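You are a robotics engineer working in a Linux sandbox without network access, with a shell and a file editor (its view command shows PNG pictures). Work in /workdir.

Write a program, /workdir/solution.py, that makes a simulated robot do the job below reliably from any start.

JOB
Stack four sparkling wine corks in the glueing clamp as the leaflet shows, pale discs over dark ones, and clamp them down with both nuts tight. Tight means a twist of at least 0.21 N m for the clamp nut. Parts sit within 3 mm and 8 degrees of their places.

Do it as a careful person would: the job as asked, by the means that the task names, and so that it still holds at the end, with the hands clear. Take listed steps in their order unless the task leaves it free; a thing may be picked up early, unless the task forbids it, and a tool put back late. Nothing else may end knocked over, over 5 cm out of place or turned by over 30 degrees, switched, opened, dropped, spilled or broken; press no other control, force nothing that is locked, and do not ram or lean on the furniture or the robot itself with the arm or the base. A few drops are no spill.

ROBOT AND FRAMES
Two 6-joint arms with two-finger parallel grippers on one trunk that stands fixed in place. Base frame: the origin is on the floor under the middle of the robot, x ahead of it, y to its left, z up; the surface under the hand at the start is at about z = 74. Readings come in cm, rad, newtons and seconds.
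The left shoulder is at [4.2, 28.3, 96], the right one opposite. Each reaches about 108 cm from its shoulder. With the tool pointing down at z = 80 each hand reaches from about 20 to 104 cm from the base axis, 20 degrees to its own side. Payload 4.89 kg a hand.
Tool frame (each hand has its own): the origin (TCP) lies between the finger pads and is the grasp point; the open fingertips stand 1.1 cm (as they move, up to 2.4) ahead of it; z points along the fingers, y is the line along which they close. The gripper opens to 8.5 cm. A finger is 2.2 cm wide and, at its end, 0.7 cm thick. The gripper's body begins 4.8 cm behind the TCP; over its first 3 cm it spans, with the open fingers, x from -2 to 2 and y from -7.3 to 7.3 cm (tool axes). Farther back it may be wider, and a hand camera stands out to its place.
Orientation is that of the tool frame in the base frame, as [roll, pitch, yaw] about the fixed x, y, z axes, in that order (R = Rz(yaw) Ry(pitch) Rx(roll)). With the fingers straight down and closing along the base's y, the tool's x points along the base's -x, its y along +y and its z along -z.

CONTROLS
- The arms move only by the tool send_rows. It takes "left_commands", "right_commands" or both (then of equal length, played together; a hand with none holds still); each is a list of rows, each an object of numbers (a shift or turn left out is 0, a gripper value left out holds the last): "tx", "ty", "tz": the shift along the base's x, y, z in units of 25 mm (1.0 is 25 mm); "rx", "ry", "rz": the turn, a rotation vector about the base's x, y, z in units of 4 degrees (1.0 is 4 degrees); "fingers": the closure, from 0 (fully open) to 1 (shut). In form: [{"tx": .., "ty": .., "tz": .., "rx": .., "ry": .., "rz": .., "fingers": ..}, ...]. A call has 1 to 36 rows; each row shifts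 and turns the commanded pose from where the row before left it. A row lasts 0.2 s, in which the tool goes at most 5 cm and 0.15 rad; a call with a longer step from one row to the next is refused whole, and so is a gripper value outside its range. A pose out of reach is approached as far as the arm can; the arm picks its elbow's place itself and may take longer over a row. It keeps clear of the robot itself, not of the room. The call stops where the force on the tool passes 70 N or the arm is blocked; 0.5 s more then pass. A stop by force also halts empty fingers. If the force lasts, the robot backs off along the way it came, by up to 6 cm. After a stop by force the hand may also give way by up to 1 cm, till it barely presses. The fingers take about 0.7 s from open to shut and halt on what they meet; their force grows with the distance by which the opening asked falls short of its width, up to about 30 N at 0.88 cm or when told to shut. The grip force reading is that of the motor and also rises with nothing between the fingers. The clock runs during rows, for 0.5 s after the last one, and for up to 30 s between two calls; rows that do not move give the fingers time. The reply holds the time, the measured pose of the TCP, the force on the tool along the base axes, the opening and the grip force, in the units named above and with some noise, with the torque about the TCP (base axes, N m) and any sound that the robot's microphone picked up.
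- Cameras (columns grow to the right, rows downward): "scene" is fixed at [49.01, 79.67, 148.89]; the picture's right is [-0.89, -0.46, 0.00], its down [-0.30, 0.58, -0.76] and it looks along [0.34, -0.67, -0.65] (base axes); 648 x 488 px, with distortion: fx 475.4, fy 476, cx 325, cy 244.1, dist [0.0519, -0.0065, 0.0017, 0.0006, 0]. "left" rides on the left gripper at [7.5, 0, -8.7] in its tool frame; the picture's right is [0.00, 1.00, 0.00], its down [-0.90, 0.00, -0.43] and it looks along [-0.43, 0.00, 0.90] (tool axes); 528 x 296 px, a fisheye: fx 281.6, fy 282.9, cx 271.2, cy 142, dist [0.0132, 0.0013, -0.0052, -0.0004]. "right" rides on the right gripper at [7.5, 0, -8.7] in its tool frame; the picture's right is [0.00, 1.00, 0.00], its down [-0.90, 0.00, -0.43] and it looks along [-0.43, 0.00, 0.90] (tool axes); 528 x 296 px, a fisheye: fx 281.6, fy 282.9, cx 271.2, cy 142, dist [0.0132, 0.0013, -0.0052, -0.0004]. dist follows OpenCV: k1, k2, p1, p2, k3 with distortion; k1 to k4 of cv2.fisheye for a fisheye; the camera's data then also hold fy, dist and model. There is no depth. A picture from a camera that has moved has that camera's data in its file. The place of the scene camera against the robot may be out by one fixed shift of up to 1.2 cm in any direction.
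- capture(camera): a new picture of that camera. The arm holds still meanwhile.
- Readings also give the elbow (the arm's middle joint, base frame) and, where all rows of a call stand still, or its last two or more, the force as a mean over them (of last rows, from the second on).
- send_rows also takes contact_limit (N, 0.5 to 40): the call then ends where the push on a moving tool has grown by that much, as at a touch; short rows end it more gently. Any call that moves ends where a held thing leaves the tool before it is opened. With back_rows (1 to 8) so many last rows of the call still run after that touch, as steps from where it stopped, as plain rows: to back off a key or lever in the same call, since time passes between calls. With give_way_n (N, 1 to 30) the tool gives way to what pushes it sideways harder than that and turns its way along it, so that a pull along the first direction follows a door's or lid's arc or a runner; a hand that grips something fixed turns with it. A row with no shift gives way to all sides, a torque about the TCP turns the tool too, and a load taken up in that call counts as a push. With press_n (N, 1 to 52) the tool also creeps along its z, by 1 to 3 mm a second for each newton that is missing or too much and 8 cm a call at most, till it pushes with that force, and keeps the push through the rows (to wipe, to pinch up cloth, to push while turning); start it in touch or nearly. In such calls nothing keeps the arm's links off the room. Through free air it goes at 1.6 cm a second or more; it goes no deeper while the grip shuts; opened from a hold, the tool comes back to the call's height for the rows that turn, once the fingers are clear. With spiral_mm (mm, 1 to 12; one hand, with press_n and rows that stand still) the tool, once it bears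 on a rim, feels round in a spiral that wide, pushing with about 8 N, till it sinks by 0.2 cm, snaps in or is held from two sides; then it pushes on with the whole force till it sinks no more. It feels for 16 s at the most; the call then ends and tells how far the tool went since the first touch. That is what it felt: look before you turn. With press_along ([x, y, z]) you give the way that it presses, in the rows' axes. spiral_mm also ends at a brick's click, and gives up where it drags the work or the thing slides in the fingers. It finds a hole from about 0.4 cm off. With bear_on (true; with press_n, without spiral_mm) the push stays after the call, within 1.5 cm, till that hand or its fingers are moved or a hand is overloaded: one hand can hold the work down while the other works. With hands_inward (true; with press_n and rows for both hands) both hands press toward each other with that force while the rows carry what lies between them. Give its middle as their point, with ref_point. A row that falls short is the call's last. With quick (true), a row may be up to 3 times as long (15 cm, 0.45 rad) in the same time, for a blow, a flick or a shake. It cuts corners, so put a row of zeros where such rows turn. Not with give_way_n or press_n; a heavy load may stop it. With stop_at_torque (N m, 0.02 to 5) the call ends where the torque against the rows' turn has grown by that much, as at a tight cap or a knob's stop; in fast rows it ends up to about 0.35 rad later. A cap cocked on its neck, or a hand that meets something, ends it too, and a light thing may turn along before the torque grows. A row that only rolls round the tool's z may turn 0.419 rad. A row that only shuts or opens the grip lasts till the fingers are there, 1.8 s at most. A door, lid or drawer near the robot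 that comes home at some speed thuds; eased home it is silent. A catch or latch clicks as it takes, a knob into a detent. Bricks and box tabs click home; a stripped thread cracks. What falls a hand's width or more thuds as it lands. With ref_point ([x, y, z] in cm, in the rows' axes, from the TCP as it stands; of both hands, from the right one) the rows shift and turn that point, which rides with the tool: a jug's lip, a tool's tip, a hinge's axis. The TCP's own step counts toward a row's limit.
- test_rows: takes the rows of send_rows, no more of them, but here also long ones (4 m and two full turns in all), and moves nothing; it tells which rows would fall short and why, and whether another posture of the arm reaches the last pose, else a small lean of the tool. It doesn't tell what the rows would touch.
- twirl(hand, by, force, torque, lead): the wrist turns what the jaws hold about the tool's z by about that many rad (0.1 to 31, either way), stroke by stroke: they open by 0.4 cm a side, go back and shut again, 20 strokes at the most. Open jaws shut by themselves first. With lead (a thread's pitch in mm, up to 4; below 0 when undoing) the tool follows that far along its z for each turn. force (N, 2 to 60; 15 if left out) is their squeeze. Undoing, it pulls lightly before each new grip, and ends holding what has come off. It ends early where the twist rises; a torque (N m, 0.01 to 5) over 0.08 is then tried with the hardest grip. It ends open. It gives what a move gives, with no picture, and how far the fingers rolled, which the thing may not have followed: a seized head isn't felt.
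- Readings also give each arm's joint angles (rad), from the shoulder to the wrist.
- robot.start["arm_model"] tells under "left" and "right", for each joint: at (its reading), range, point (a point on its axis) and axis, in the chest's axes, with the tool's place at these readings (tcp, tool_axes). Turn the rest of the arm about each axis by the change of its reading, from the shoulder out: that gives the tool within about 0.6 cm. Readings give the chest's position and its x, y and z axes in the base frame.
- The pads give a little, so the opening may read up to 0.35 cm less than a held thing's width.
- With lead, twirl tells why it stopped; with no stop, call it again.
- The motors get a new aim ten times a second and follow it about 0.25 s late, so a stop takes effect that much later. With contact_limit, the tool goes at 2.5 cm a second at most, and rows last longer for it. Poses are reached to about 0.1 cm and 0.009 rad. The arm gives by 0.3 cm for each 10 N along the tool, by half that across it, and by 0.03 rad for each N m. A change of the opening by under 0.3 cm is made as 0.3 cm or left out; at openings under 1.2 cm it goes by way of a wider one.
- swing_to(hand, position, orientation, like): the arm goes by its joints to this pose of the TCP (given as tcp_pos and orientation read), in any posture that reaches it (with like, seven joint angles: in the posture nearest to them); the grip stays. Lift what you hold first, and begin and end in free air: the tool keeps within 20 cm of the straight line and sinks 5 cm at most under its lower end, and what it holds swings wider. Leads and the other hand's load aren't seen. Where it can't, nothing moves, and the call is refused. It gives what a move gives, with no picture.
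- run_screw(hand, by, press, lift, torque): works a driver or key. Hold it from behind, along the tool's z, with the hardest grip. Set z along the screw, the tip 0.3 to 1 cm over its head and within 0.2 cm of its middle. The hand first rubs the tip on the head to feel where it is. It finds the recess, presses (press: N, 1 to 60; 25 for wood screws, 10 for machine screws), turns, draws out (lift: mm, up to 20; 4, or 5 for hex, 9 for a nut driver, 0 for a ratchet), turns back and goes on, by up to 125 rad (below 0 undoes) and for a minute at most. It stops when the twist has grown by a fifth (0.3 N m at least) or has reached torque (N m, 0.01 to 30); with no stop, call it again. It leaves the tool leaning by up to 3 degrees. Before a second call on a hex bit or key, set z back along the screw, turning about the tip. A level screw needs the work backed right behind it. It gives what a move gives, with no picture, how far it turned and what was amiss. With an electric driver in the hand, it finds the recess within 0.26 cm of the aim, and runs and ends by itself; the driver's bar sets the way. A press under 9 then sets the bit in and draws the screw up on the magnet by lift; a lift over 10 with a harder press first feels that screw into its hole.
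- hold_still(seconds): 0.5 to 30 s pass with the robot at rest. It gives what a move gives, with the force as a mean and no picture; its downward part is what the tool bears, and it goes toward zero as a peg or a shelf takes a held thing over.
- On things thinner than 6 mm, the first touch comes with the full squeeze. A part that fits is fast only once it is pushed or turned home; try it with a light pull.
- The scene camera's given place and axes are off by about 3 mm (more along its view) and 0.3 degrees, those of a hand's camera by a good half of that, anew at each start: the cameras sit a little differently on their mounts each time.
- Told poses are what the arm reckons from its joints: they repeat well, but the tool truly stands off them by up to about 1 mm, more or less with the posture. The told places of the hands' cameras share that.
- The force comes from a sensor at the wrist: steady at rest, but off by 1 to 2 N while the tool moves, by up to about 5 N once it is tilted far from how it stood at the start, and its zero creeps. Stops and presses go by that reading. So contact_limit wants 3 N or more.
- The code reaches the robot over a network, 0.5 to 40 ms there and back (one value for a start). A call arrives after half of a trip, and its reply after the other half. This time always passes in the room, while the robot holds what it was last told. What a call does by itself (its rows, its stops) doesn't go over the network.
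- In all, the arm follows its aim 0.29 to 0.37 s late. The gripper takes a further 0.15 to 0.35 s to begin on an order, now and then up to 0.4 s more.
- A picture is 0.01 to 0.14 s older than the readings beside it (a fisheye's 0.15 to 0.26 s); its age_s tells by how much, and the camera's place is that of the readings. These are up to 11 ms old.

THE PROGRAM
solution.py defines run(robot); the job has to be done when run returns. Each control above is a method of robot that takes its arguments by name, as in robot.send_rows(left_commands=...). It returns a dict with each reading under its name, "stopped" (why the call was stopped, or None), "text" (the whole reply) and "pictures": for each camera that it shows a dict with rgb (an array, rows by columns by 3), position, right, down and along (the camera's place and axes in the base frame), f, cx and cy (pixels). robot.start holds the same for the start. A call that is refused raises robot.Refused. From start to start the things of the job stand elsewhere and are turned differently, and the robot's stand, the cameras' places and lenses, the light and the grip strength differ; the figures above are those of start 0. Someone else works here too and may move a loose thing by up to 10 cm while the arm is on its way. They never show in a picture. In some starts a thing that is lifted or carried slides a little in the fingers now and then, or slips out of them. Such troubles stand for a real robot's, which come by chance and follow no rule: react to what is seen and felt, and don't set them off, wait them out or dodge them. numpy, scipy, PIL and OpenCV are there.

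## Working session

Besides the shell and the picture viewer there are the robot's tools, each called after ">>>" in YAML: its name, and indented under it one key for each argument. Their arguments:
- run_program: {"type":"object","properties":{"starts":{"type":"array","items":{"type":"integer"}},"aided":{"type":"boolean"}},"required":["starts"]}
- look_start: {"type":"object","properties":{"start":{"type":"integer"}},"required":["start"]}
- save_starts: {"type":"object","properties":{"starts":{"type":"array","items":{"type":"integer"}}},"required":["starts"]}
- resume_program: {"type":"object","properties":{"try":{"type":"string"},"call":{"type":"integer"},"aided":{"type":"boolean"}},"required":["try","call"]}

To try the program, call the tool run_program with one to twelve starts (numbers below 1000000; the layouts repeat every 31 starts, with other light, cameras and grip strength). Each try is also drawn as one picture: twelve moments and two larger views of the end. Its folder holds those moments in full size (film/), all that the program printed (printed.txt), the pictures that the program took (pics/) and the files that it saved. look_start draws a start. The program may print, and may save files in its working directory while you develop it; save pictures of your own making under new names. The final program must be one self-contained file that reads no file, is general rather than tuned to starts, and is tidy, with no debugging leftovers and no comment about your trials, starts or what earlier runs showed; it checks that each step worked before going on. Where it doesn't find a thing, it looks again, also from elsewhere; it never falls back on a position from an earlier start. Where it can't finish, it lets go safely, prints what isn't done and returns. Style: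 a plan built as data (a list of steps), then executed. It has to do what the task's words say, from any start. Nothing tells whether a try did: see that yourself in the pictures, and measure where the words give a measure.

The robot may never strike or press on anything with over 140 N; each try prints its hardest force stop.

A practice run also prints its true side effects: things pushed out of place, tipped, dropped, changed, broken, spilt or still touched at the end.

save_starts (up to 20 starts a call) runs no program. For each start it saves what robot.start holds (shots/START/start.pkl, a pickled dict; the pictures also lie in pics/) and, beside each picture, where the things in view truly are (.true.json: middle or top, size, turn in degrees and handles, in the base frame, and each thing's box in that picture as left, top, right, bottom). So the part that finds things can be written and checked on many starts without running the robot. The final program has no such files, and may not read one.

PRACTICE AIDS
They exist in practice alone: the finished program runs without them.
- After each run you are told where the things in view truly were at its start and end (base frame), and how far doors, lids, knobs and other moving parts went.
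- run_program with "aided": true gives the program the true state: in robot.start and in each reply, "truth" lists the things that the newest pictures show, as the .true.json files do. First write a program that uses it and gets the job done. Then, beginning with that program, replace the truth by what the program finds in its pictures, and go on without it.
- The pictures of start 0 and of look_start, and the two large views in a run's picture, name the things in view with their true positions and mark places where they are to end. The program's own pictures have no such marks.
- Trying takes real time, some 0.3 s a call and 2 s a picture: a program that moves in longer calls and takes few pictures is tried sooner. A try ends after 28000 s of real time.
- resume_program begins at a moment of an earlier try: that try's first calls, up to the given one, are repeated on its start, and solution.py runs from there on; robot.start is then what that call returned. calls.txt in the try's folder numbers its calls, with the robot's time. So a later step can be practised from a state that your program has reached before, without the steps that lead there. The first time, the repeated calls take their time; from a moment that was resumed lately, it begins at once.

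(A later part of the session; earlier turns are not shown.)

```bash
cd /workdir && cat src/a_head.py src/b_tool.py src/c_view.py src/d_fit.py
```

```text
"""Stack four sparkling wine corks in the glueing clamp and clamp them down.

Lengths are in cm and angles in degrees, all in the robot's base frame.
"""
import contextlib
import copy
import itertools
import math
from dataclasses import dataclass, replace
from functools import cached_property, lru_cache, partial

import cv2
import numpy as np
from scipy import ndimage, optimize
from scipy.spatial.transform import Rotation

# ---------------------------------------------------------------- the things

TABLE = 74.0
UP = np.array([0.0, 0.0, 1.0])

# Length, width and height of the flat things.
SLAB_SIZE = {"base": (30.0, 8.0, 1.0), "bar": (29.2, 3.0, 1.2),
             "cork tray": (19.0, 18.0, 1.5), "disc tray": (23.2, 12.6, 1.0)}
CORK_TRAY_FLOOR = TABLE + 0.4
PEDESTAL_TOP = TABLE + 1.8
PEDESTAL_RADIUS = 0.75

# The clamp: places along its base, and heights.
CAGES = (-8.4, -2.8, 2.8, 8.4)
STUDS = (-12.8, 12.8)
PLACES = {**dict.fromkeys(("body", "dark disc", "pale disc", "pad"), CAGES[::-1]), "bar": (0.0,), "nut": STUDS[::-1]}
PIN_OFFSET = (1.56, 0.98)
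PIN_TOP = TABLE + 7.2
STUD_TOP = TABLE + 11.0
SEAT = {"body": TABLE + 1.4, "dark disc": TABLE + 5.0, "pale disc": TABLE + 5.6, "pad": TABLE + 6.2,
        "bar": TABLE + 8.6, "nut": TABLE + 9.8}
NUT_START = SEAT["nut"] + 0.62

# The round parts. A rim is a radius, a height and the way that its face looks.
RADIUS = 1.5
BOSS_RADIUS = 0.7
FLANGE = 0.9
HEIGHT = {"body": 3.6, "dark disc": 0.6, "pale disc": 0.6, "pad": 2.4, "nut": 1.4}
RIMS = {kind: [(RADIUS, height, 1), (RADIUS, 0.0, -1)] for kind, height in HEIGHT.items()}
RIMS["pad"] = [(RADIUS, FLANGE, 1), (RADIUS, 0.0, -1), (BOSS_RADIUS, HEIGHT["pad"], 1)]
RIMS["nut"].append((0.43, HEIGHT["nut"], 1))
FLANKS = {kind: [(RADIUS, 0.0, rims[0][1])] for kind, rims in RIMS.items()}
FLANKS["pad"].append((BOSS_RADIUS, FLANGE, HEIGHT["pad"]))

# The tilts at which a fallen part comes to rest: leaning on something, on its side, or upside down.
REST_TILTS = {"body": (20, 90), "dark disc": (20, 38, 56), "pale disc": (20, 38, 56), "pad": (22, 118, 180),
              "nut": (22, 90)}


class Trouble(Exception):
    """A step that did not work out."""


def heading(degrees):
    """The level unit vector that points this way."""
    return np.array([math.cos(math.radians(degrees)), math.sin(math.radians(degrees))])


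def bearing(vector):
    return math.degrees(math.atan2(vector[1], vector[0]))


def wrap(degrees, period=360.0):
    return (degrees + period / 2) % period - period / 2


def at_height(xy, z):
    xy = np.asarray(xy, float)
    return np.concatenate([xy, np.broadcast_to(z, xy.shape[:-1])[..., None]], -1)


def distance(a, b):
    return float(np.linalg.norm(np.asarray(a)[:2] - np.asarray(b)[:2]))


def unit(vectors):
    return vectors / (np.linalg.norm(vectors, axis=-1, keepdims=True) + 1e-12)


def circle(radius, count):
    angle = np.arange(count) * 2 * math.pi / count
    return radius * np.stack([np.cos(angle), np.sin(angle)], -1)


def square(half, step):
    """The points of a square grid round the origin."""
    line = step * np.arange(-round(half / step), round(half / step) + 1)
    return np.stack(np.meshgrid(line, line, indexing="ij"), -1)


def box_points(boxes, spacing):
    """Points that fill these boxes (each given by its x, y and z ranges), their faces included."""
    grids = [np.meshgrid(*(np.linspace(low, high, 1 + math.ceil((high - low) / spacing)) for low, high in box))
             for box in boxes]
    return np.concatenate([np.stack(grid, -1).reshape(-1, 3) for grid in grids])


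@dataclass(eq=False)
class Slab:
    """A rectangular thing that lies flat."""
    kind: str
    xy: np.ndarray
    yaw: float
    foot: float = TABLE
    tilt = 0.0

    @property
    def size(self):
        return SLAB_SIZE[self.kind]

    @property
    def top(self):
        return self.foot + self.size[2]

    def point(self, along, across=0.0):
        along, across = np.asarray(along)[..., None], np.asarray(across)[..., None]
        return self.xy + along * heading(self.yaw) + across * heading(self.yaw + 90)

    def local(self, xy):
        offset = np.asarray(xy) - self.xy
        return offset @ heading(self.yaw), offset @ heading(self.yaw + 90)

    def outside(self, xy):
        """How far these points lie outside the outline; below zero within it."""
        along, across = self.local(xy)
        return np.maximum(np.abs(along) - self.size[0] / 2, np.abs(across) - self.size[1] / 2)

    def moved(self, change):
        return replace(self, xy=self.xy + change[:2], yaw=self.yaw + change[2])

    def way_to(self, other, count):
        change = np.array([*(other.xy - self.xy), other.yaw - self.yaw])
        return [self.moved(change * share) for share in np.linspace(0.0, 1.0, count)]

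    def body(self):
        """Points all over its faces."""
        local = box_points([[(-size / 2, size / 2) for size in self.size]], 0.6)
        return at_height(self.point(local[:, 0], local[:, 1]), local[:, 2] + (self.foot + self.top) / 2)

    def edges(self, eye):
        """Points on the outline as it is seen from there, and the edge's direction at each."""
        points, directions = [], []
        for side in range(4):
            out, run = heading(self.yaw + 90 * side), heading(self.yaw + 90 * side + 90)
            middle, half = self.xy + out * self.size[side % 2] / 2, self.size[1 - side % 2] / 2 - 0.4
            line = middle + np.linspace(-half, half, 36 if side % 2 else 16)[:, None] * run
            points.append(at_height(line, self.foot if (eye[:2] - middle) @ out > 0 else self.top))
            directions.append(np.broadcast_to(at_height(run, 0.0), points[-1].shape))
        return np.concatenate(points), np.concatenate(directions)


@dataclass(eq=False)
class Part:
    """A round part: the point that it stands over, and how far and which way its axis is tipped."""
    kind: str
    p: np.ndarray
    tilt: float = 0.0
    yaw: float = 0.0

    @property
    def xy(self):
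        return self.p[:2]

    @property
    def foot(self):
        return self.p[2]

    @property
    def top(self):
        return self.body()[:, 2].max()

    @cached_property
    def axis(self):
        cosine, sine = heading(self.tilt)
        return at_height(sine * heading(self.yaw), cosine)

    @cached_property
    def middle(self):
        """The middle of its widest piece."""
        cosine, sine = heading(self.tilt)
        half = RIMS[self.kind][0][1] / 2
        return self.p + UP * max(radius * sine - (height - half) * cosine for radius, height, _ in RIMS[self.kind])

    def on_axis(self, height):
        return self.middle + np.multiply.outer(height - RIMS[self.kind][0][1] / 2, self.axis)

    def moved(self, change):
        return replace(self, p=self.p + at_height(change[:2], 0.0), yaw=self.yaw + sum(change[2:]))

    def spokes(self, count):
        """Unit vectors all round its axis."""
        level = at_height(heading(self.yaw + 90), 0.0)
        return circle(1.0, count) @ np.array([level, np.cross(self.axis, level)])

    def body(self):
        """Points round its rims."""
        return np.concatenate([self.on_axis(height) + radius * self.spokes(16)
                               for radius, height, _ in RIMS[self.kind]])

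    def edges(self, eye):
        """Points on the outlines that can be seen from there, and the outline's direction at each."""
        points, directions = [], []
        for radius, height, face in RIMS[self.kind]:
            out = self.spokes(round(32 * radius))
            sight = unit(eye - self.on_axis(height))
            shown = out[(face * self.axis @ sight > 0) | (out @ sight > 0.1)]
            points.append(self.on_axis(height) + radius * shown)
            directions.append(np.cross(self.axis, shown))
        if self.tilt:
            aside = unit(np.cross(self.axis, eye - self.middle))
            for (radius, low, high), side in itertools.product(FLANKS[self.kind], (-1, 1)):
                points.append(self.on_axis(np.arange(low + 0.1, high, 0.2)) + side * radius * aside)
                directions.append(np.broadcast_to(side * self.axis, points[-1].shape))
        points, directions = np.concatenate(points), np.concatenate(directions)
        shown = ~self.hides(points, eye)
        return points[shown], directions[shown]

    def hides(self, points, eye):
        """Which of these points lie behind its widest piece."""
        share = (self.middle - points) @ self.axis / ((eye - points) @ self.axis + 1e-9)
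        crossing = points + share[:, None] * (eye - points)
        return (share > 0) & (np.linalg.norm(crossing - self.middle, axis=-1) < RADIUS - 0.05)


def seated(base, kind, along):
    """A thing of this kind as it sits in the clamp; a nut as it sits at the start of its thread."""
    if kind == "bar":
        return replace(base, kind=kind, foot=SEAT[kind])
    return Part(kind, at_height(base.point(along), NUT_START if kind == "nut" else SEAT[kind]))


# ---------------------------------------------------------------- the hand

TOOL_LENGTH = 24.2
CAMERA_PLACE = np.array([7.5, 0.0, -8.7])
CAMERA_SIGHT = np.array([-0.43, 0.0, 0.9])
FULL_OPENING = 8.5


@dataclass(eq=False)
class Pose:
    """A place of the TCP. The tool leans about its closing axis, its tips toward yaw."""
    p: np.ndarray
    yaw: float = 0.0
    lean: float = 0.0

    @cached_property
    def axes(self):
        (x, y), (cosine, sine) = heading(self.yaw), heading(self.lean)
        return np.array([[-x * cosine, -y, x * sine], [-y * cosine, x, y * sine], [-sine, 0.0, -cosine]])

    @property
    def wrist(self):
        return self.p - TOOL_LENGTH * self.axes[:, 2]

    def shifted(self, xy=(0.0, 0.0), z=0.0):
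        return replace(self, p=self.p + at_height(xy, z))

    def at(self, z):
        return replace(self, p=at_height(self.p[:2], z))

    def toward(self, other, share):
        """A pose on the way to the other, on which the wrist goes straight as seen from above."""
        pose = Pose(self.p + share * (other.p - self.p), self.yaw + share * (other.yaw - self.yaw),
                    self.lean + share * (other.lean - self.lean))
        return pose.shifted((self.wrist + share * (other.wrist - self.wrist) - pose.wrist)[:2])

    def way_to(self, other, step):
        """The poses up to the other one, at most so far and 7.5 degrees apart."""
        turn = math.hypot(other.yaw - self.yaw, other.lean - self.lean)
        for count in itertools.count(max(1, math.ceil(turn / 7.5))):
            way = [self.toward(other, i / count) for i in range(count + 1)]
            if np.linalg.norm(np.diff([pose.p for pose in way], axis=0), axis=1).max() <= step:
                return way[1:]


def tip_length(opening):
    """How far the fingertips stand ahead of the TCP; they swing on links."""
    link = 5.715
    return 2.4 - link + math.sqrt(link ** 2 - (opening / 2 - 0.6) ** 2)


def hand_boxes(opening):
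    """The gripper with its cameras as boxes (x, y and z ranges) in the tool frame."""
    tip, half = tip_length(opening), opening / 2
    boxes = [((-2.0, 2.0), (-3.8, 3.8), (-10.0, -4.8)), ((-3.8, 3.8), (-4.2, 4.2), (-20.0, -10.0)),
             ((-5.7, -3.0), (-2.2, 2.2), (-12.0, -8.3)), ((3.8, 9.8), (-1.8, 1.8), (-12.0, -8.3))]
    for side in (-1, 1):
        for x, y, z in (((-1.1, 1.1), (half, half + 0.75), (tip - 1.0, tip)),
                        ((-1.1, 1.1), (half, half + 1.1), (tip - 4.2, tip - 1.0)),
                        ((-2.0, 2.0), (max(half - 1.0, 1.0), half + 3.2), (-5.0, tip - 4.2)),
                        ((-1.5, 1.5), (3.0, max(half + 3.2, 5.6 + half / 3)), (-6.4, -4.8)),
                        ((-1.5, 1.5), (3.0, 7.3), (-9.0, -6.4))):
            boxes.append((x, tuple(sorted((side * y[0], side * y[1]))), z))
    return boxes


@lru_cache
def hand_points(opening):
    return box_points(hand_boxes(opening), 0.9)


# For each kind: the width that is gripped, and above the foot the height of the grip and of the fingertips.
GRIP = {"body": (3.0, 2.6, 1.4), "dark disc": (3.0, 0.3, -0.7), "pale disc": (3.0, 0.3, -0.7),
        "pad": (1.45, 2.0, 1.0), "nut": (3.0, 1.1, 0.2), "bar": (3.0, 0.95, 0.2)}
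GRIP_PLAY = 1.1
GAUGE_OPENING = 5.5
MOUTH_GAP = 1.4


def aimed(point, gap, yaw, lean):
    """The pose in which the hand's camera looks straight at this point from so far."""
    return Pose(point - Pose(point, yaw, lean).axes @ (CAMERA_PLACE + gap * CAMERA_SIGHT), yaw, lean)


def pinch(point, lowest, width, yaw, lean):
    """The pose that has this point between the fingers, with the fingertips down to that height."""
    cosine, sine = heading(abs(lean))
    depth = (point[2] - lowest - 1.1 * sine) / cosine
    return Pose(point + (depth - tip_length(width)) * Pose(point, yaw, lean).axes[:, 2], yaw, lean)


def grip_width(thing):
    return 2 * RADIUS if thing.tilt else GRIP[thing.kind][0]


def grasp(thing, yaw, lean, floor=-np.inf):
    """The pose in which the fingers hold this thing, their tips clear of the floor."""
    if thing.tilt:
        return pinch(thing.middle, max(thing.foot + 0.15, thing.middle[2] - 1.6), grip_width(thing), yaw, lean)
    width, height, tips = GRIP[thing.kind]
    return pinch(at_height(thing.xy, thing.foot + height), max(thing.foot + tips, floor + 0.1), width, yaw, lean)

# ---------------------------------------------------------------- pictures

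TABLE_TINT = np.array([0.85, 0.99, 1.16])


class View:
    """A picture from a hand's fisheye camera. The mount error (shift, turn) is in the camera's axes."""

    def __init__(self, picture, in_the_way, mount_error):
        self.picture = picture
        self.focus = np.array([picture["f"], picture["fy"]])
        self.centre = np.array([picture["cx"], picture["cy"]]) - 0.5
        left, _, right = np.linalg.svd([picture["right"], picture["down"], picture["along"]])
        self.told_axes = left @ right
        self.mount(mount_error)
        self.rgb = self.balanced(np.asarray(picture["rgb"], np.float32))
        tone = cv2.GaussianBlur(np.sqrt(self.rgb + 10.0), (0, 0), 0.8)
        self.slopes = [cv2.Sobel(tone, cv2.CV_32F, 1 - i, i, scale=1 / 8) for i in (0, 1)]
        self.clear = self.past(in_the_way)

    def mount(self, error):
        self.mount_error = error
        self.origin = np.asarray(self.picture["position"], float) + error[:3] @ self.told_axes
        self.axes = Rotation.from_rotvec(error[3:]).as_matrix() @ self.told_axes

    @staticmethod
    def balanced(rgb):
        """Takes the colour cast out, going by the blue table; what is overexposed stays white."""
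        pixels = rgb[::4, ::4].reshape(-1, 3)
        table = pixels[(pixels[:, 2] > 1.15 * pixels[:, 0]) & (pixels[:, 2] > 90) & (pixels[:, 2] < 245)]
        if len(table) < 200:
            return rgb
        gain = np.sqrt(TABLE_TINT / np.median(table / table.mean(1, keepdims=True), 0))
        return np.minimum(rgb * np.float32(gain / gain.min()), 255.0)

    def past(self, bodies):
        """The pixels that look past these bodies, each given by points."""
        clear = np.zeros(self.rgb.shape[:2], np.uint8)
        clear[2:-2, 2:-2] = 1
        for points in bodies:
            cv2.fillConvexPoly(clear, cv2.convexHull(np.round(self.project(points)).astype(np.int32)), 0)
        return cv2.erode(clear, np.ones((9, 9), np.uint8), borderValue=1).astype(np.float32)

    def project(self, points):
        local = (np.asarray(points, float) - self.origin) @ self.axes.T
        k1, k2, k3, k4 = self.picture["dist"]
        radius = np.hypot(local[..., 0], local[..., 1]) + 1e-9
        angle = np.arctan2(radius, local[..., 2])
        squared = angle * angle
        bent = angle * (1.0 + squared * (k1 + squared * (k2 + squared * (k3 + squared * k4))))
        return local[..., :2] * (bent / radius)[..., None] * self.focus + self.centre

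    @staticmethod
    def read(image, pixels):
        grid = np.clip(pixels, -100, 2000).astype(np.float32).reshape(len(pixels), -1, 2)
        values = cv2.remap(image, grid, None, cv2.INTER_LINEAR)
        return values.reshape(pixels.shape[:-1] + image.shape[2:])

    def colours(self, points):
        """The colours at these points, and whether the camera has a clear sight of them."""
        pixels = self.project(points)
        return self.read(self.rgb, pixels), self.read(self.clear, pixels) > 0.99

    def detail(self, points):
        """Pixels to a square cm of a level surface at these points."""
        offset = self.origin - points
        return self.focus[0] ** 2 * np.abs(offset[..., 2]) / np.linalg.norm(offset, axis=-1) ** 3

    def normals(self, points, directions):
        """The directions across these edges in the picture; outward where they run anticlockwise."""
        run = unit(self.project(points + 0.05 * directions) - self.project(points))
        return np.stack([-run[..., 1], run[..., 0]], -1)

    def slope(self, pixels, normals):
        """How fast the colour changes at these pixels along the normals."""
        return sum(self.read(self.slopes[i], pixels) * normals[..., i, None] for i in (0, 1))


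def tints(colour):
    """Warmth (red over blue), greenness and brightness of colours."""
    red, green, blue = np.moveaxis(colour, -1, 0)
    total = red + green + blue + 20.0
    return (red - blue) / total, (2 * green - red - blue) / total, total / 3


def ramp(value, low, high):
    return np.clip((value - low) / (high - low), 0.0, 1.0)


# ---------------------------------------------------------------- fitting shapes to edges

# The change of colour from a thing to the table round it: at its upper edges, and at its foot.
CONTRAST = {"base": ([0.0, -1.0, 1.0], [0.3, 0.6, 0.1]), "bar": ([-0.7, 0.0, 0.7], [-0.7, 0.0, 0.7])}


def support(view, thing, shifts):
    """For each shift of the thing, how well its edges show in the picture, from 0 to 1."""
    points, directions = thing.edges(view.origin)
    normals = view.normals(points, directions)
    pixels = view.project(points + at_height(shifts, 0.0)[:, None])
    across = np.linalg.norm(view.slope(pixels, normals), axis=-1)
    along = np.linalg.norm(view.slope(pixels, normals[:, ::-1] * [1, -1]), axis=-1)
    strength = np.maximum(across - 1.5 * along, 0.0)
    clear = view.read(view.clear, pixels) > 0.99
    return (clear * strength / (strength + 0.15)).sum(1) / np.maximum(clear.sum(1), 0.7 * len(points))


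def trace(view, thing, reach, bloom):
    """Finds the thing's edges within so many pixels: their pixels, normals and weights.

    Blur and glare make all edges lie outward by some pixels, the bloom.
    """
    points, directions = thing.edges(view.origin)
    normals = view.normals(points, directions)
    steps = bloom + np.arange(-reach, reach + 0.1, 0.25)
    pixels = view.project(points)[:, None] + steps[:, None] * normals[:, None]
    slope = view.slope(pixels, normals[:, None])
    if thing.kind in CONTRAST:
        strength = (slope * np.where(points[:, None, 2:] > thing.foot, *CONTRAST[thing.kind])).sum(-1)
    else:
        strength = np.linalg.norm(slope, axis=-1)
    best, rows = strength.argmax(1), np.arange(len(points))
    peak = strength[rows, best]
    crest = np.maximum(strength - 0.7 * peak[:, None], 0.0) * (np.abs(steps - steps[best, None]) <= 1.5)
    found = (crest[..., None] * pixels).sum(1) / (crest.sum(1)[:, None] + 1e-9)
    clear = view.read(view.clear, pixels).min(1) > 0.99
    weights = ramp(peak, 0.06, 0.25) * clear * (best > 0) * (best < len(steps) - 1)
    return points, found, normals, weights, clear


def gaps(view, thing, traced, change):
    """How many pixels the traced edges lie off those of the thing, were it shifted and turned so."""
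    points, found, normals = traced[:3]
    offset, (cosine, sine) = points[:, :2] - thing.xy, heading(change[2])
    moved = at_height(thing.xy + change[:2] + offset @ [[cosine, sine], [-sine, cosine]], points[:, 2])
    return ((view.project(moved) - found) * normals).sum(-1)


def adjust(views, things, reaches, leeway, mount_error=None):
    """Moves the things onto their edges in the views, and with a mount error to begin with, fits that too.

    Returns the things, the share of their visible edges that agree in the worst view, and the mount error.
    """
    count = len(things)
    spread = np.concatenate([np.tile([leeway, leeway, 3 * leeway], count), [0.5], [0.15] * 3, [0.003] * 3])
    extra = [0.0] if mount_error is None else [0.0, *mount_error]
    for reach in reaches:
        traces = [(view, i, trace(view, things[i], reach, extra[0])) for view in views for i in range(count)]

        def misfits(change):
            for view in views if mount_error is not None else ():
                view.mount(change[-6:])
            return [gaps(view, things[i], traced, change[3 * i:3 * i + 3]) + change[3 * count]
                    for view, i, traced in traces]

        weights, clear = (np.concatenate([traced[i] for _, _, traced in traces]) for i in (3, 4))
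        shown_in = np.concatenate([[views.index(view)] * len(traced[0]) for view, _, traced in traces])
        change = optimize.least_squares(
            lambda x: np.concatenate([np.concatenate(misfits(x)) * weights, 0.3 * x / spread[:len(x)]]),
            np.concatenate([np.zeros(3 * count), extra]), loss="soft_l1", f_scale=0.4, x_scale="jac",
            ftol=1e-4, max_nfev=20).x
        agreeing = (np.abs(np.concatenate(misfits(change))) < 1.0) & (weights > 0.3)
        share = (np.bincount(shown_in, agreeing) / np.maximum(np.bincount(shown_in, clear), 20)).min()
        things = [thing.moved(change[3 * i:3 * i + 3]) for i, thing in enumerate(things)]
        extra = change[3 * count:]
    return things, share, extra[1:]


def fit(views, thing, reaches, leeway=3.0):
    """The thing moved onto its edges in the views, and the share of them that agree."""
    things, share, _ = adjust(views, [thing], reaches, leeway)
    return things[0], share


def search(views, part, within, step=0.125):
    """The best place for the part within so far of where it is thought to be, and its support."""
    shifts = square(within, step)
    scores, weight = np.zeros(shifts.shape[:2]), 1e-9
    for view in views:
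        score = support(view, part, shifts.reshape(-1, 2)).reshape(scores.shape)
        if len(views) > 1:
            score = 0.2 * score + 0.8 * ndimage.maximum_filter(score, 3)
        scores, weight = scores + view.detail(part.p) * score, weight + view.detail(part.p)
    best = np.unravel_index(scores.argmax(), scores.shape)
    return part.moved(shifts[best]), float(scores[best] / weight)
```

```bash
cd /workdir && cat src/e_survey.py src/f_reach.py
```

```text
# ---------------------------------------------------------------- the table from above

CELL = 0.25
CORNER = np.array([52.0, -62.0])
GRID = CORNER + CELL * np.stack(np.meshgrid(np.arange(273), np.arange(545), indexing="ij"), -1)
FAR_ROWS = slice(-24, None)
TALL = TABLE + 60.0
LEAFLET_SLOPE = 4.0
COUNT = {"body": 4, "dark disc": 4, "pale disc": 4, "pad": 4, "nut": 2}

# For each kind's upper face, the bounds of its warmth, its greenness and the one less the other.
TINT_BOUNDS = {"body": ((0.06, 0.4), (-0.08, 0.09), (0.05, 0.4)),
               "dark disc": ((0.11, 0.4), (-0.1, 0.03), (0.2, 0.5)),
               "pale disc": ((0.01, 0.22), (-0.02, 0.07), (-0.02, 0.15)),
               "pad": ((-0.08, 0.14), (-0.1, 0.03), (-0.08, 0.22)),
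               "nut": ((0.08, 0.7), (0.05, 0.3), (0.0, 0.5))}


def cells(xy):
    """The indices of the grid's cells nearest to these points."""
    index = np.rint((np.asarray(xy)[..., :2] - CORNER) / CELL).astype(int)
    return np.clip(index[..., 0], 0, GRID.shape[0] - 1), np.clip(index[..., 1], 0, GRID.shape[1] - 1)


def round_kernel(radius):
    return (np.linalg.norm(square(radius, CELL), axis=-1) <= radius + 1e-6).astype(np.uint8)


def chart(views, heights):
    """The colours of the grid's cells at these heights, from the views that show them best."""
    points = at_height(GRID, heights)
    total, weight = 0.0, 0.0
    for view in views:
        colour, clear = view.colours(points)
        share = clear * view.detail(points) ** 2 * (1.05 - ramp(colour.max(-1), 235.0, 254.0))
        total, weight = total + colour * share[..., None], weight + share
    return ((total + 1.0) / (weight + 0.01)[..., None]).astype(np.float32)


def slab_likeness(colours):
    """How much each cell of a chart looks like each of the slabs, and like the bare table."""
    warmth, green, _ = tints(colours)
    blue = warmth < -0.04
    green -= np.median(green[blue])
    bare = ramp(warmth / np.median(warmth[blue]), 0.2, 0.5) * (1.0 - ramp(green, 0.04, 0.08))
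    return {"base": ramp(green, 0.03, 0.08) * (1.0 - ramp(warmth, 0.14, 0.22)),
            "bar": ramp(warmth, 0.0, 0.08) * (1.0 - ramp(green, 0.1, 0.16)),
            "cork tray": ramp(warmth, 0.1, 0.2) * ramp(green, 0.06, 0.12),
            "disc tray": (1.0 - bare) * (1.0 - ramp(green, 0.02, 0.06))}, bare


def match_slab(kind, likeness, bare):
    """The slab that covers the most of its colour and has the most bare table round it."""
    patch = square(17.0, 2 * CELL)
    best = (-1.0, None)
    for yaw in range(0, 180, 4):
        outside = Slab(kind, np.zeros(2), yaw).outside(patch)
        score = sum(cv2.filter2D(np.float32(image[::2, ::2]), -1, np.float32(mask / mask.sum()),
                                 borderType=cv2.BORDER_CONSTANT)
                    for image, mask in ((likeness, outside < 0), (bare, np.abs(outside - 1.0) < 0.7))) - 1.0
        place = np.unravel_index(score.argmax(), score.shape)
        best = max(best, (score[place], Slab(kind, GRID[::2, ::2][place], yaw)), key=lambda pair: pair[0])
    return best[1] if best[0] > 0.35 else None


def tint_match(views, part):
    """How well the colour of the part's upper face suits its kind, from 0 to 1.

    Glints only make it paler, so the view that shows it warmest counts.
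    """
    face = part.on_axis(RIMS[part.kind][0][1]) + 0.95 * part.spokes(16)
    face = face if part.tilt < 60 else part.middle + at_height(circle(0.4, 16), 0.0)
    warmth, green, _ = max(tuple(np.median(tints(view.colours(face)[0]), axis=1)) for view in views)
    bounded = zip((warmth, green, warmth - green), TINT_BOUNDS[part.kind])
    return max(1.0 - sum(max(low - value, value - high, 0.0) for value, (low, high) in bounded) / 0.08, 0.0)


def best_views(views, point, count):
    """The views that show the surroundings of this point best."""
    clear = [view for view in views if view.colours(point + at_height(circle(1.6, 8), 0.0))[1].mean() > 0.7]
    return sorted(clear, key=lambda view: -view.detail(point))[:count]


def at_home(part):
    """Whether the part stands on what its kind is laid out on."""
    return part.foot == (PEDESTAL_TOP if "disc" in part.kind else CORK_TRAY_FLOOR if part.kind == "body" else TABLE)


def features(colour):
    warmth, green, bright = tints(colour)
    return np.dstack([warmth, green, 0.25 * np.log(bright + 1.0)]).astype(np.float32)


def peaks(strength, least):
    """The cells where the strength has a peak, the highest first."""
    found = (strength > least) & (strength == cv2.dilate(strength, round_kernel(1.5)))
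    return GRID[found][np.argsort(-strength[found])]


def rings(colours):
    """The cells of a chart round which an edge runs at a part's radius, the clearest first."""
    slopes = np.stack([cv2.Sobel(np.sqrt(colours + 10.0), cv2.CV_32F, i, 1 - i, scale=1 / 8) for i in (0, 1)], -1)
    total = 0.0
    for out in circle(1.0, 16):
        across, along = (np.linalg.norm(slopes @ np.float32(way), axis=-1) for way in (out, out[::-1] * [1, -1]))
        strength = np.maximum(across - along, 0.0)
        total = total + ndimage.shift(strength / (strength + 0.15), -RADIUS / CELL * out, order=1)
    return peaks(total / 16, 0.3)


def changes(earlier_views, views):
    """The cells where a patch of a part's size differs from how it looked earlier from the same places."""
    points, total, weight = at_height(GRID, TABLE + 1.8), np.zeros(GRID.shape[:2]), 1e-3
    for earlier, view in zip(earlier_views, views):
        earlier.mount(view.mount_error)
        (before, was_clear), (now, clear) = earlier.colours(points), view.colours(points)
        before, now, clear = features(before), features(now), clear & was_clear
        now -= np.median((now - before)[clear], axis=0)
        beyond = now - np.clip(now, cv2.erode(before, None), cv2.dilate(before, None))
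        share = clear * view.detail(points) ** 2
        total, weight = total + share * np.linalg.norm(beyond, axis=-1), weight + share
    return peaks(cv2.GaussianBlur(np.float32(total / weight), (0, 0), 0.9 / CELL), 0.012)


class Bench:
    """What is known of the table and the things on it."""

    def __init__(self):
        self.slabs = {}
        self.parts = []
        self.likely = []
        self.doubted = []
        self.last_complete = [], []
        self.stacks = [[] for _ in CAGES]
        self.bar_on = False
        self.nuts_on = []
        self.rim = np.array([[60.0, -50.0], [98.0, 66.0]])
        self.fixed = np.where((GRID[..., 0] > 98.0) | (GRID[..., 1] < -50.0), TALL, STUD_TOP)

    @property
    def base(self):
        return self.slabs["base"]

    def wanted(self, kind):
        """How many parts of this kind are not in the clamp yet."""
        return COUNT[kind] - (len(self.nuts_on) if kind == "nut" else sum(kind in stack for stack in self.stacks))

    def mounted(self):
        """The things that are in the clamp."""
        things = [seated(self.base, kind, along) for along, stack in zip(CAGES, self.stacks) for kind in stack]
        return things + [seated(self.base, "bar", 0.0)] * self.bar_on

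    def comb_places(self):
        """The places along the clamp, and the heights, above which nothing wide should sit."""
        tops = [SEAT[stack[-1]] + RIMS[stack[-1]][0][1] if stack else SEAT["body"] for stack in self.stacks]
        over = SEAT["nut"] if self.bar_on else max(PIN_TOP - 0.4, *tops)
        return ([(along, over) for along in np.linspace(CAGES[0], CAGES[-1], 7)]
                + [(along, top) for along, top in zip(CAGES, tops) if top < PIN_TOP - 0.5])

    def pedestals(self):
        if "disc tray" not in self.slabs:
            return np.zeros((0, 2))
        return self.slabs["disc tray"].point(np.repeat(CAGES, 2), np.tile([-3.2, 3.2], 4))

    def floor(self, kind, xy):
        """The height that a part of this kind stands on at these points."""
        floor = np.full(np.shape(xy)[:-1], TABLE)
        for slab in self.slabs.values():
            if slab.foot == TABLE:
                floor[slab.outside(xy) < -0.5] = CORK_TRAY_FLOOR if slab.kind == "cork tray" else slab.top
        for pedestal in self.pedestals() if "disc" in kind else ():
            floor[np.linalg.norm(xy - pedestal, axis=-1) < 1.3] = PEDESTAL_TOP
        return floor

    def survey(self, views):
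        """Finds the table's edges and the things on it in these views; parts only where they are expected."""
        likeness, bare = slab_likeness(chart(views, TABLE + 0.8))
        found = {kind: match_slab(kind, likeness[kind], bare) for kind in SLAB_SIZE}
        if self.bar_on:
            likeness = slab_likeness(chart(views, SEAT["nut"]))[0]["bar"]
            bar = match_slab("bar", likeness, 1.0 - likeness)
            found.update(bar=None, base=bar and replace(bar, kind="base"))
        known, self.slabs = self.slabs, {}
        for slab in filter(None, found.values()):
            slab.yaw += 180 * round((known.get(slab.kind, slab).yaw - slab.yaw) / 180)
            self.add(fit(best_views(views, at_height(slab.xy, TABLE), 3), slab, (6, 3, 2))[0])
        self.find_fixtures(bare > 0.5)
        self.likely = [pair for kind in filter(self.wanted, COUNT) for pair in self.candidates(views, kind)]
        trusted = self.knows if known else at_home
        self.parts = self.share_out([(sureness, part) for sureness, part in self.likely if trusted(part)])
        if not self.missing():
            self.last_complete = views, [part.xy for part in self.parts]

    def find_fixtures(self, bare):
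        """The table's edges, the rack beyond its right one and the tall things at its back."""
        for slab in self.slabs.values():
            bare = bare | (slab.outside(GRID) < 1.0)
        within = [np.flatnonzero(bare[part].mean(axis) > 0.6)[[0, -1]]
                  for part, axis in ((np.s_[:, 80:-80], 1), (np.s_[60:160], 0))]
        self.rim = CORNER + CELL * np.array(within).T
        on_table = ((GRID > self.rim[0] + 1.0) & (GRID < [np.inf, self.rim[1, 1] - 1.0])).all(-1)
        covered = cv2.morphologyEx(np.uint8(~bare & on_table), cv2.MORPH_CLOSE, round_kernel(0.75))
        bulky = cv2.morphologyEx(covered, cv2.MORPH_OPEN, round_kernel(2.5))
        labels = ndimage.label(bulky)[0]
        tall = np.isin(labels, labels[FAR_ROWS]) & (labels > 0)
        depth = CELL * np.maximum.accumulate(cv2.dilate(np.uint8(tall), round_kernel(0.5)), axis=0).cumsum(0)
        self.fixed = np.where(GRID[..., 1] < self.rim[0, 1] - 0.5, TALL, TABLE + LEAFLET_SLOPE * depth)

    def may_lie(self, xy):
        """Whether a loose part could be at this point."""
        in_cage = "base" in self.slabs and min(distance(xy, cage) for cage in self.base.point(CAGES)) < 2.5
        on_table = self.rim[0, 0] < xy[0] and xy[1] < self.rim[1, 1] and self.fixed[cells(xy)] == TABLE
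        return on_table and not in_cage

    def knows(self, part):
        return any(known.kind == part.kind and not known.tilt and distance(known.xy, part.xy) < 1.0
                   for known in self.parts)

    def candidates(self, views, kind):
        """All that looks like an upright part of this kind, each with how sure that is."""
        floor = self.floor(kind, GRID)
        for xy in itertools.islice(filter(self.may_lie, rings(chart(views, floor + RIMS[kind][0][1]))), 60):
            part = Part(kind, at_height(xy, floor[cells(xy)]))
            near = best_views(views, part.p, 3)
            if near and tint_match(near, part):
                part, sureness = search(near, part, 1.25)
                sureness *= tint_match(near, part)
                if sureness > 0.4 and self.may_lie(part.xy):
                    yield sureness, part

    def share_out(self, found):
        """Gives each part that is not in the clamp a place of its own, with the greatest merit in all."""
        places = []
        for merit, part in sorted(found, key=lambda pair: -pair[0]):
            same = next((place for place in places if distance(part.xy, place[0][1].xy) < 2.5), None)
            places.append([(merit, part)]) if same is None else same.append((merit, part))
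        offers = [[next((pair for pair in place if pair[1].kind == kind), (0.0, None)) for place in places]
                  for kind in COUNT for _ in range(self.wanted(kind))]
        merits = np.array([[merit for merit, _ in row] for row in offers], ndmin=2)
        chosen = zip(*optimize.linear_sum_assignment(merits, maximize=True))
        return [offers[row][column][1] for row, column in chosen if merits[row, column]]

    def rest_poses(self, xy):
        """The ways in which a missing part can lie about here."""
        for kind in filter(COUNT.get, self.missing()):
            for floor in np.unique(self.floor(kind, xy + square(1.5, 0.5))):
                for tilt in (0,) if floor == PEDESTAL_TOP else (0, *REST_TILTS[kind]):
                    yaws = range(0, 180, 15) if tilt == 90 else range(0, 360, 20 if tilt > 90 else 30)
                    yield from (Part(kind, at_height(xy, floor), tilt, yaw) for yaw in (yaws if tilt % 180 else (0,)))

    def doubts(self, part):
        """How often the hand has come in vain for a part that was thought to lie so."""
        return sum(distance(other.xy, part.xy) < 1.5 and other.tilt == part.tilt for other in self.doubted)

    def identify(self, views, xy):
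        """The missing part, lying about here, that suits the views best, and how sure that is."""
        def merit(pair):
            return pair[1] * tint_match(views, pair[0]) + 0.03 * (not pair[0].tilt) - 0.08 * self.doubts(pair[0])

        rough = sorted((search(views, part, 1.5, 0.3) for part in self.rest_poses(xy)), key=merit)[-8:]
        part, sureness = max((search(views, fit(views, part, (4, 2))[0], 0.125) for part, _ in rough), key=merit)
        return part, sureness * tint_match(views, part)

    def is_free(self, xy):
        return self.may_lie(xy) and all(distance(xy, part.xy) > 1.5 for part in self.parts)

    def has_room(self, part):
        """Whether the part can lie so, for all the known parts and the pedestals."""
        least = 0.0 if part.foot == PEDESTAL_TOP else 0.8 if "disc" in part.kind else 1.8
        return self.is_free(part.xy) and all(distance(xy, part.xy) >= least for xy in self.pedestals())

    def suspects(self, views):
        """What may be a missing part, the likeliest first.

        It is where one was, or where none showed earlier; if the earlier views may have misled, anywhere.
        """
        earlier_views, places = self.last_complete
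        if self.doubted or not earlier_views:
            places = places + [part.xy for _, part in self.likely if part.kind in self.missing()]
        found = []
        changed = [xy for xy in changes(earlier_views, views) if all(distance(xy, place) > 1.0 for place in places)]
        for xy in filter(self.is_free, places + changed):
            near, earlier = (best_views(some, at_height(xy, TABLE + 1.0), 3) for some in (views, earlier_views))
            if near:
                part, sureness = self.identify(near, xy)
                fresh = any(distance(part.xy, place) < 3.0 for place in places)
                if sureness > max(0.3, 0.0 if fresh else search(earlier, part, 0.25)[1] + 0.08) and self.has_room(part):
                    found.append((sureness - 0.1 * self.doubts(part), part))
        return [part for _, part in sorted(found, key=lambda pair: -pair[0])]

    def admit(self, part):
        if part.kind in self.missing() and self.has_room(part):
            self.add(part)

    def loose(self, kind):
        return [thing for thing in (*self.parts, *self.slabs.values()) if thing.kind == kind]

    def missing(self):
        """The kinds of which too few have been found."""
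        needed = {**dict.fromkeys(SLAB_SIZE, 1), "bar": int(not self.bar_on)}
        needed.update({kind: self.wanted(kind) for kind in COUNT})
        return [kind for kind, count in needed.items() if len(self.loose(kind)) < count]

    def add(self, thing):
        if thing.kind in SLAB_SIZE:
            self.slabs[thing.kind] = thing
        else:
            self.parts.append(thing)

    def remove(self, thing):
        self.slabs.pop(thing.kind, None)
        self.parts = [part for part in self.parts if part is not thing]

    def installed(self, kind, along):
        if kind == "bar":
            self.bar_on = True
        elif kind == "nut":
            self.nuts_on.append(along)
        else:
            self.stacks[CAGES.index(along)].append(kind)


# ---------------------------------------------------------------- reach and room

WRIST_ASIDE = 13.35
WRIST_LINK = 10.0
LONGEST_SPAN = 80.6
WIDEST_ROLL = 162.0
LINK_RADIUS = 6.0

# The room that is kept beside things: as a rule, and where nothing else will do.
MARGINS = (0.4, 0.05)


def grown(heights, radius):
    """The heights spread out by about this radius."""
    steps = round(radius / CELL)
    corners = round(0.414 * steps)
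    heights = cv2.dilate(heights, np.ones((2 * corners + 1, 2 * corners + 1), np.uint8))
    return cv2.dilate(heights, round_kernel(CELL), iterations=steps - corners)


class Relief:
    """The heights of all that stands on the table, but for the things, cages and studs left out."""

    def __init__(self, bench, without=(), margin=MARGINS[0]):
        self.heights, self.margin = bench.fixed.astype(np.float32), margin
        for slab in bench.slabs.values():
            if slab not in without:
                self.add_slab(slab)
        for xy in bench.pedestals():
            self.add_round(xy, PEDESTAL_RADIUS, PEDESTAL_TOP)
        for part in bench.parts:
            if part not in without:
                self.add_round(part.xy, max(distance(point, part.xy) for point in part.body()), part.top + 0.2)
        if "base" in bench.slabs and bench.base not in without:
            self.add_clamp(bench, without)

    def add(self, xy, extent, outside, top):
        (x0, x1), (y0, y1) = cells([xy - extent - 1.0, xy + extent + 1.0])
        window = self.heights[x0:x1, y0:y1]
        np.maximum(window, np.where(outside(GRID[x0:x1, y0:y1]) < self.margin, top, TABLE), out=window)

    def add_round(self, xy, radius, top):
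        self.add(xy, radius, lambda points: np.linalg.norm(points - xy, axis=-1) - radius, top)

    def add_slab(self, slab):
        extent = math.hypot(*slab.size[:2]) / 2
        if slab.kind == "cork tray":
            self.add(slab.xy, extent, slab.outside, CORK_TRAY_FLOOR)
            self.add(slab.xy, extent, lambda points: np.abs(slab.outside(points) + 0.5) - 0.5, slab.top)
        else:
            self.add(slab.xy, extent, slab.outside, slab.top)

    def add_clamp(self, bench, without):
        for along, stack in zip(CAGES, bench.stacks):
            if along not in without:
                for sign in itertools.product((-1, 1), repeat=2):
                    self.add_round(bench.base.point(*(np.multiply(sign, PIN_OFFSET) + [along, 0])), 0.2, PIN_TOP + 0.2)
                for kind in stack:
                    self.add_round(bench.base.point(along), GRIP[kind][0] / 2, SEAT[kind] + HEIGHT[kind])
        for along in STUDS:
            if along not in without:
                self.add_round(bench.base.point(along), 1.5 if bench.bar_on else 0.4, STUD_TOP + 0.3)
        if bench.bar_on:
            self.add_slab(seated(bench.base, "bar", 0.0))

    def add_arm(self, arm, pose):
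        for point in (*arm.links(pose), pose.p, (pose.p + pose.wrist) / 2, pose.p + pose.axes @ CAMERA_PLACE):
            self.add_round(point[:2], LINK_RADIUS, TALL)
        return self

    @cached_property
    def wide(self):
        """The heights with room to spare, for travelling."""
        return grown(self.heights, 1.0) + 0.8

    @cached_property
    def widest(self):
        """The heights that the middles of the arm's links must stay above."""
        return grown(self.heights, LINK_RADIUS) + LINK_RADIUS


def height_above(heights, points):
    return float((points[:, 2] - heights[cells(points)]).min())


@dataclass(eq=False)
class Arm:
    """The geometry of an arm; its wrist lies aside of its plane, toward the robot's middle."""
    shoulder: np.ndarray

    def facing(self, wrist):
        offset = wrist[:2] - self.shoulder[:2]
        return bearing(offset) + np.sign(self.shoulder[1]) * math.degrees(math.asin(WRIST_ASIDE / math.hypot(*offset)))

    def links(self, pose):
        """Points in the wrist's three joints and in the forearm."""
        wrist = pose.wrist
        (x, y), (a, b, c) = heading(self.facing(wrist)), pose.axes[:, 2]
        second = wrist - WRIST_LINK * unit(np.array([-c * x, -c * y, a * x + b * y]))
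        first = second + np.sign(self.shoulder[1]) * WRIST_ASIDE * np.array([-y, x, 0.0])
        return np.array([wrist, second, first, *(first + share * (self.shoulder - first) for share in (0.1, 0.2))])

    def roll(self, pose):
        """About how far the wrist is rolled from its middle position."""
        return wrap(pose.yaw - self.facing(pose.wrist))

    def unwound(self, pose):
        """The same pose, its yaw counted as the wrist has to roll to it."""
        return replace(pose, yaw=self.facing(pose.wrist) + self.roll(pose))

    def slack(self, pose):
        """How much longer the arm could stretch in this pose; below zero where it is out of reach."""
        wrist, second, first = self.links(pose)[:3]
        roll = math.degrees(math.acos(np.clip((second - wrist) @ pose.axes[:, 0] / WRIST_LINK, -1.0, 1.0)))
        return LONGEST_SPAN - float(np.linalg.norm(first - self.shoulder)) if roll < WIDEST_ROLL else -99.0

    def room(self, pose, relief, shape, travelling=False):
        """How far the arm, with this shape on its tool, stays clear of things and of its limits."""
        room = min(self.slack(pose) + 0.6 * travelling, height_above(relief.widest, self.links(pose)))
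        if room < -1.0:
            return room
        return min(room, height_above(relief.wide if travelling else relief.heights, pose.p + shape @ pose.axes.T))

    def drawn_in(self, pose, by):
        return pose.shifted(by * unit(self.shoulder[:2] - pose.wrist[:2]))

    def route(self, start, goal, relief, shape):
        """The corners of a clear and low way from one pose to the other."""
        start, goal = self.unwound(start), self.unwound(goal)
        least = min(0.0, *(self.room(pose, relief, shape, True) - 0.05 for pose in (start, goal)))
        detours = itertools.product((None, 0, 2, 4, 7, 10, 14), (0, 2, 4, 7, 14))
        for rise, draw in sorted(detours, key=lambda detour: (-1 if detour[0] is None else detour[0]) + detour[1]):
            ends = [pose if rise is None else pose.at(max(start.p[2], goal.p[2]) + rise) for pose in (start, goal)]
            corners = [start, *(self.drawn_in(pose, draw) for pose in ends), goal]
            if all(self.room(pose, relief, shape, True) >= least
                   for a, b in zip(corners, corners[1:]) for pose in a.way_to(b, 1.5)):
                return [b for a, b in zip(corners, corners[1:]) if np.linalg.norm(b.p - a.p) > 0.01] or [goal]
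        raise Trouble("there is no clear way for the hand")
```

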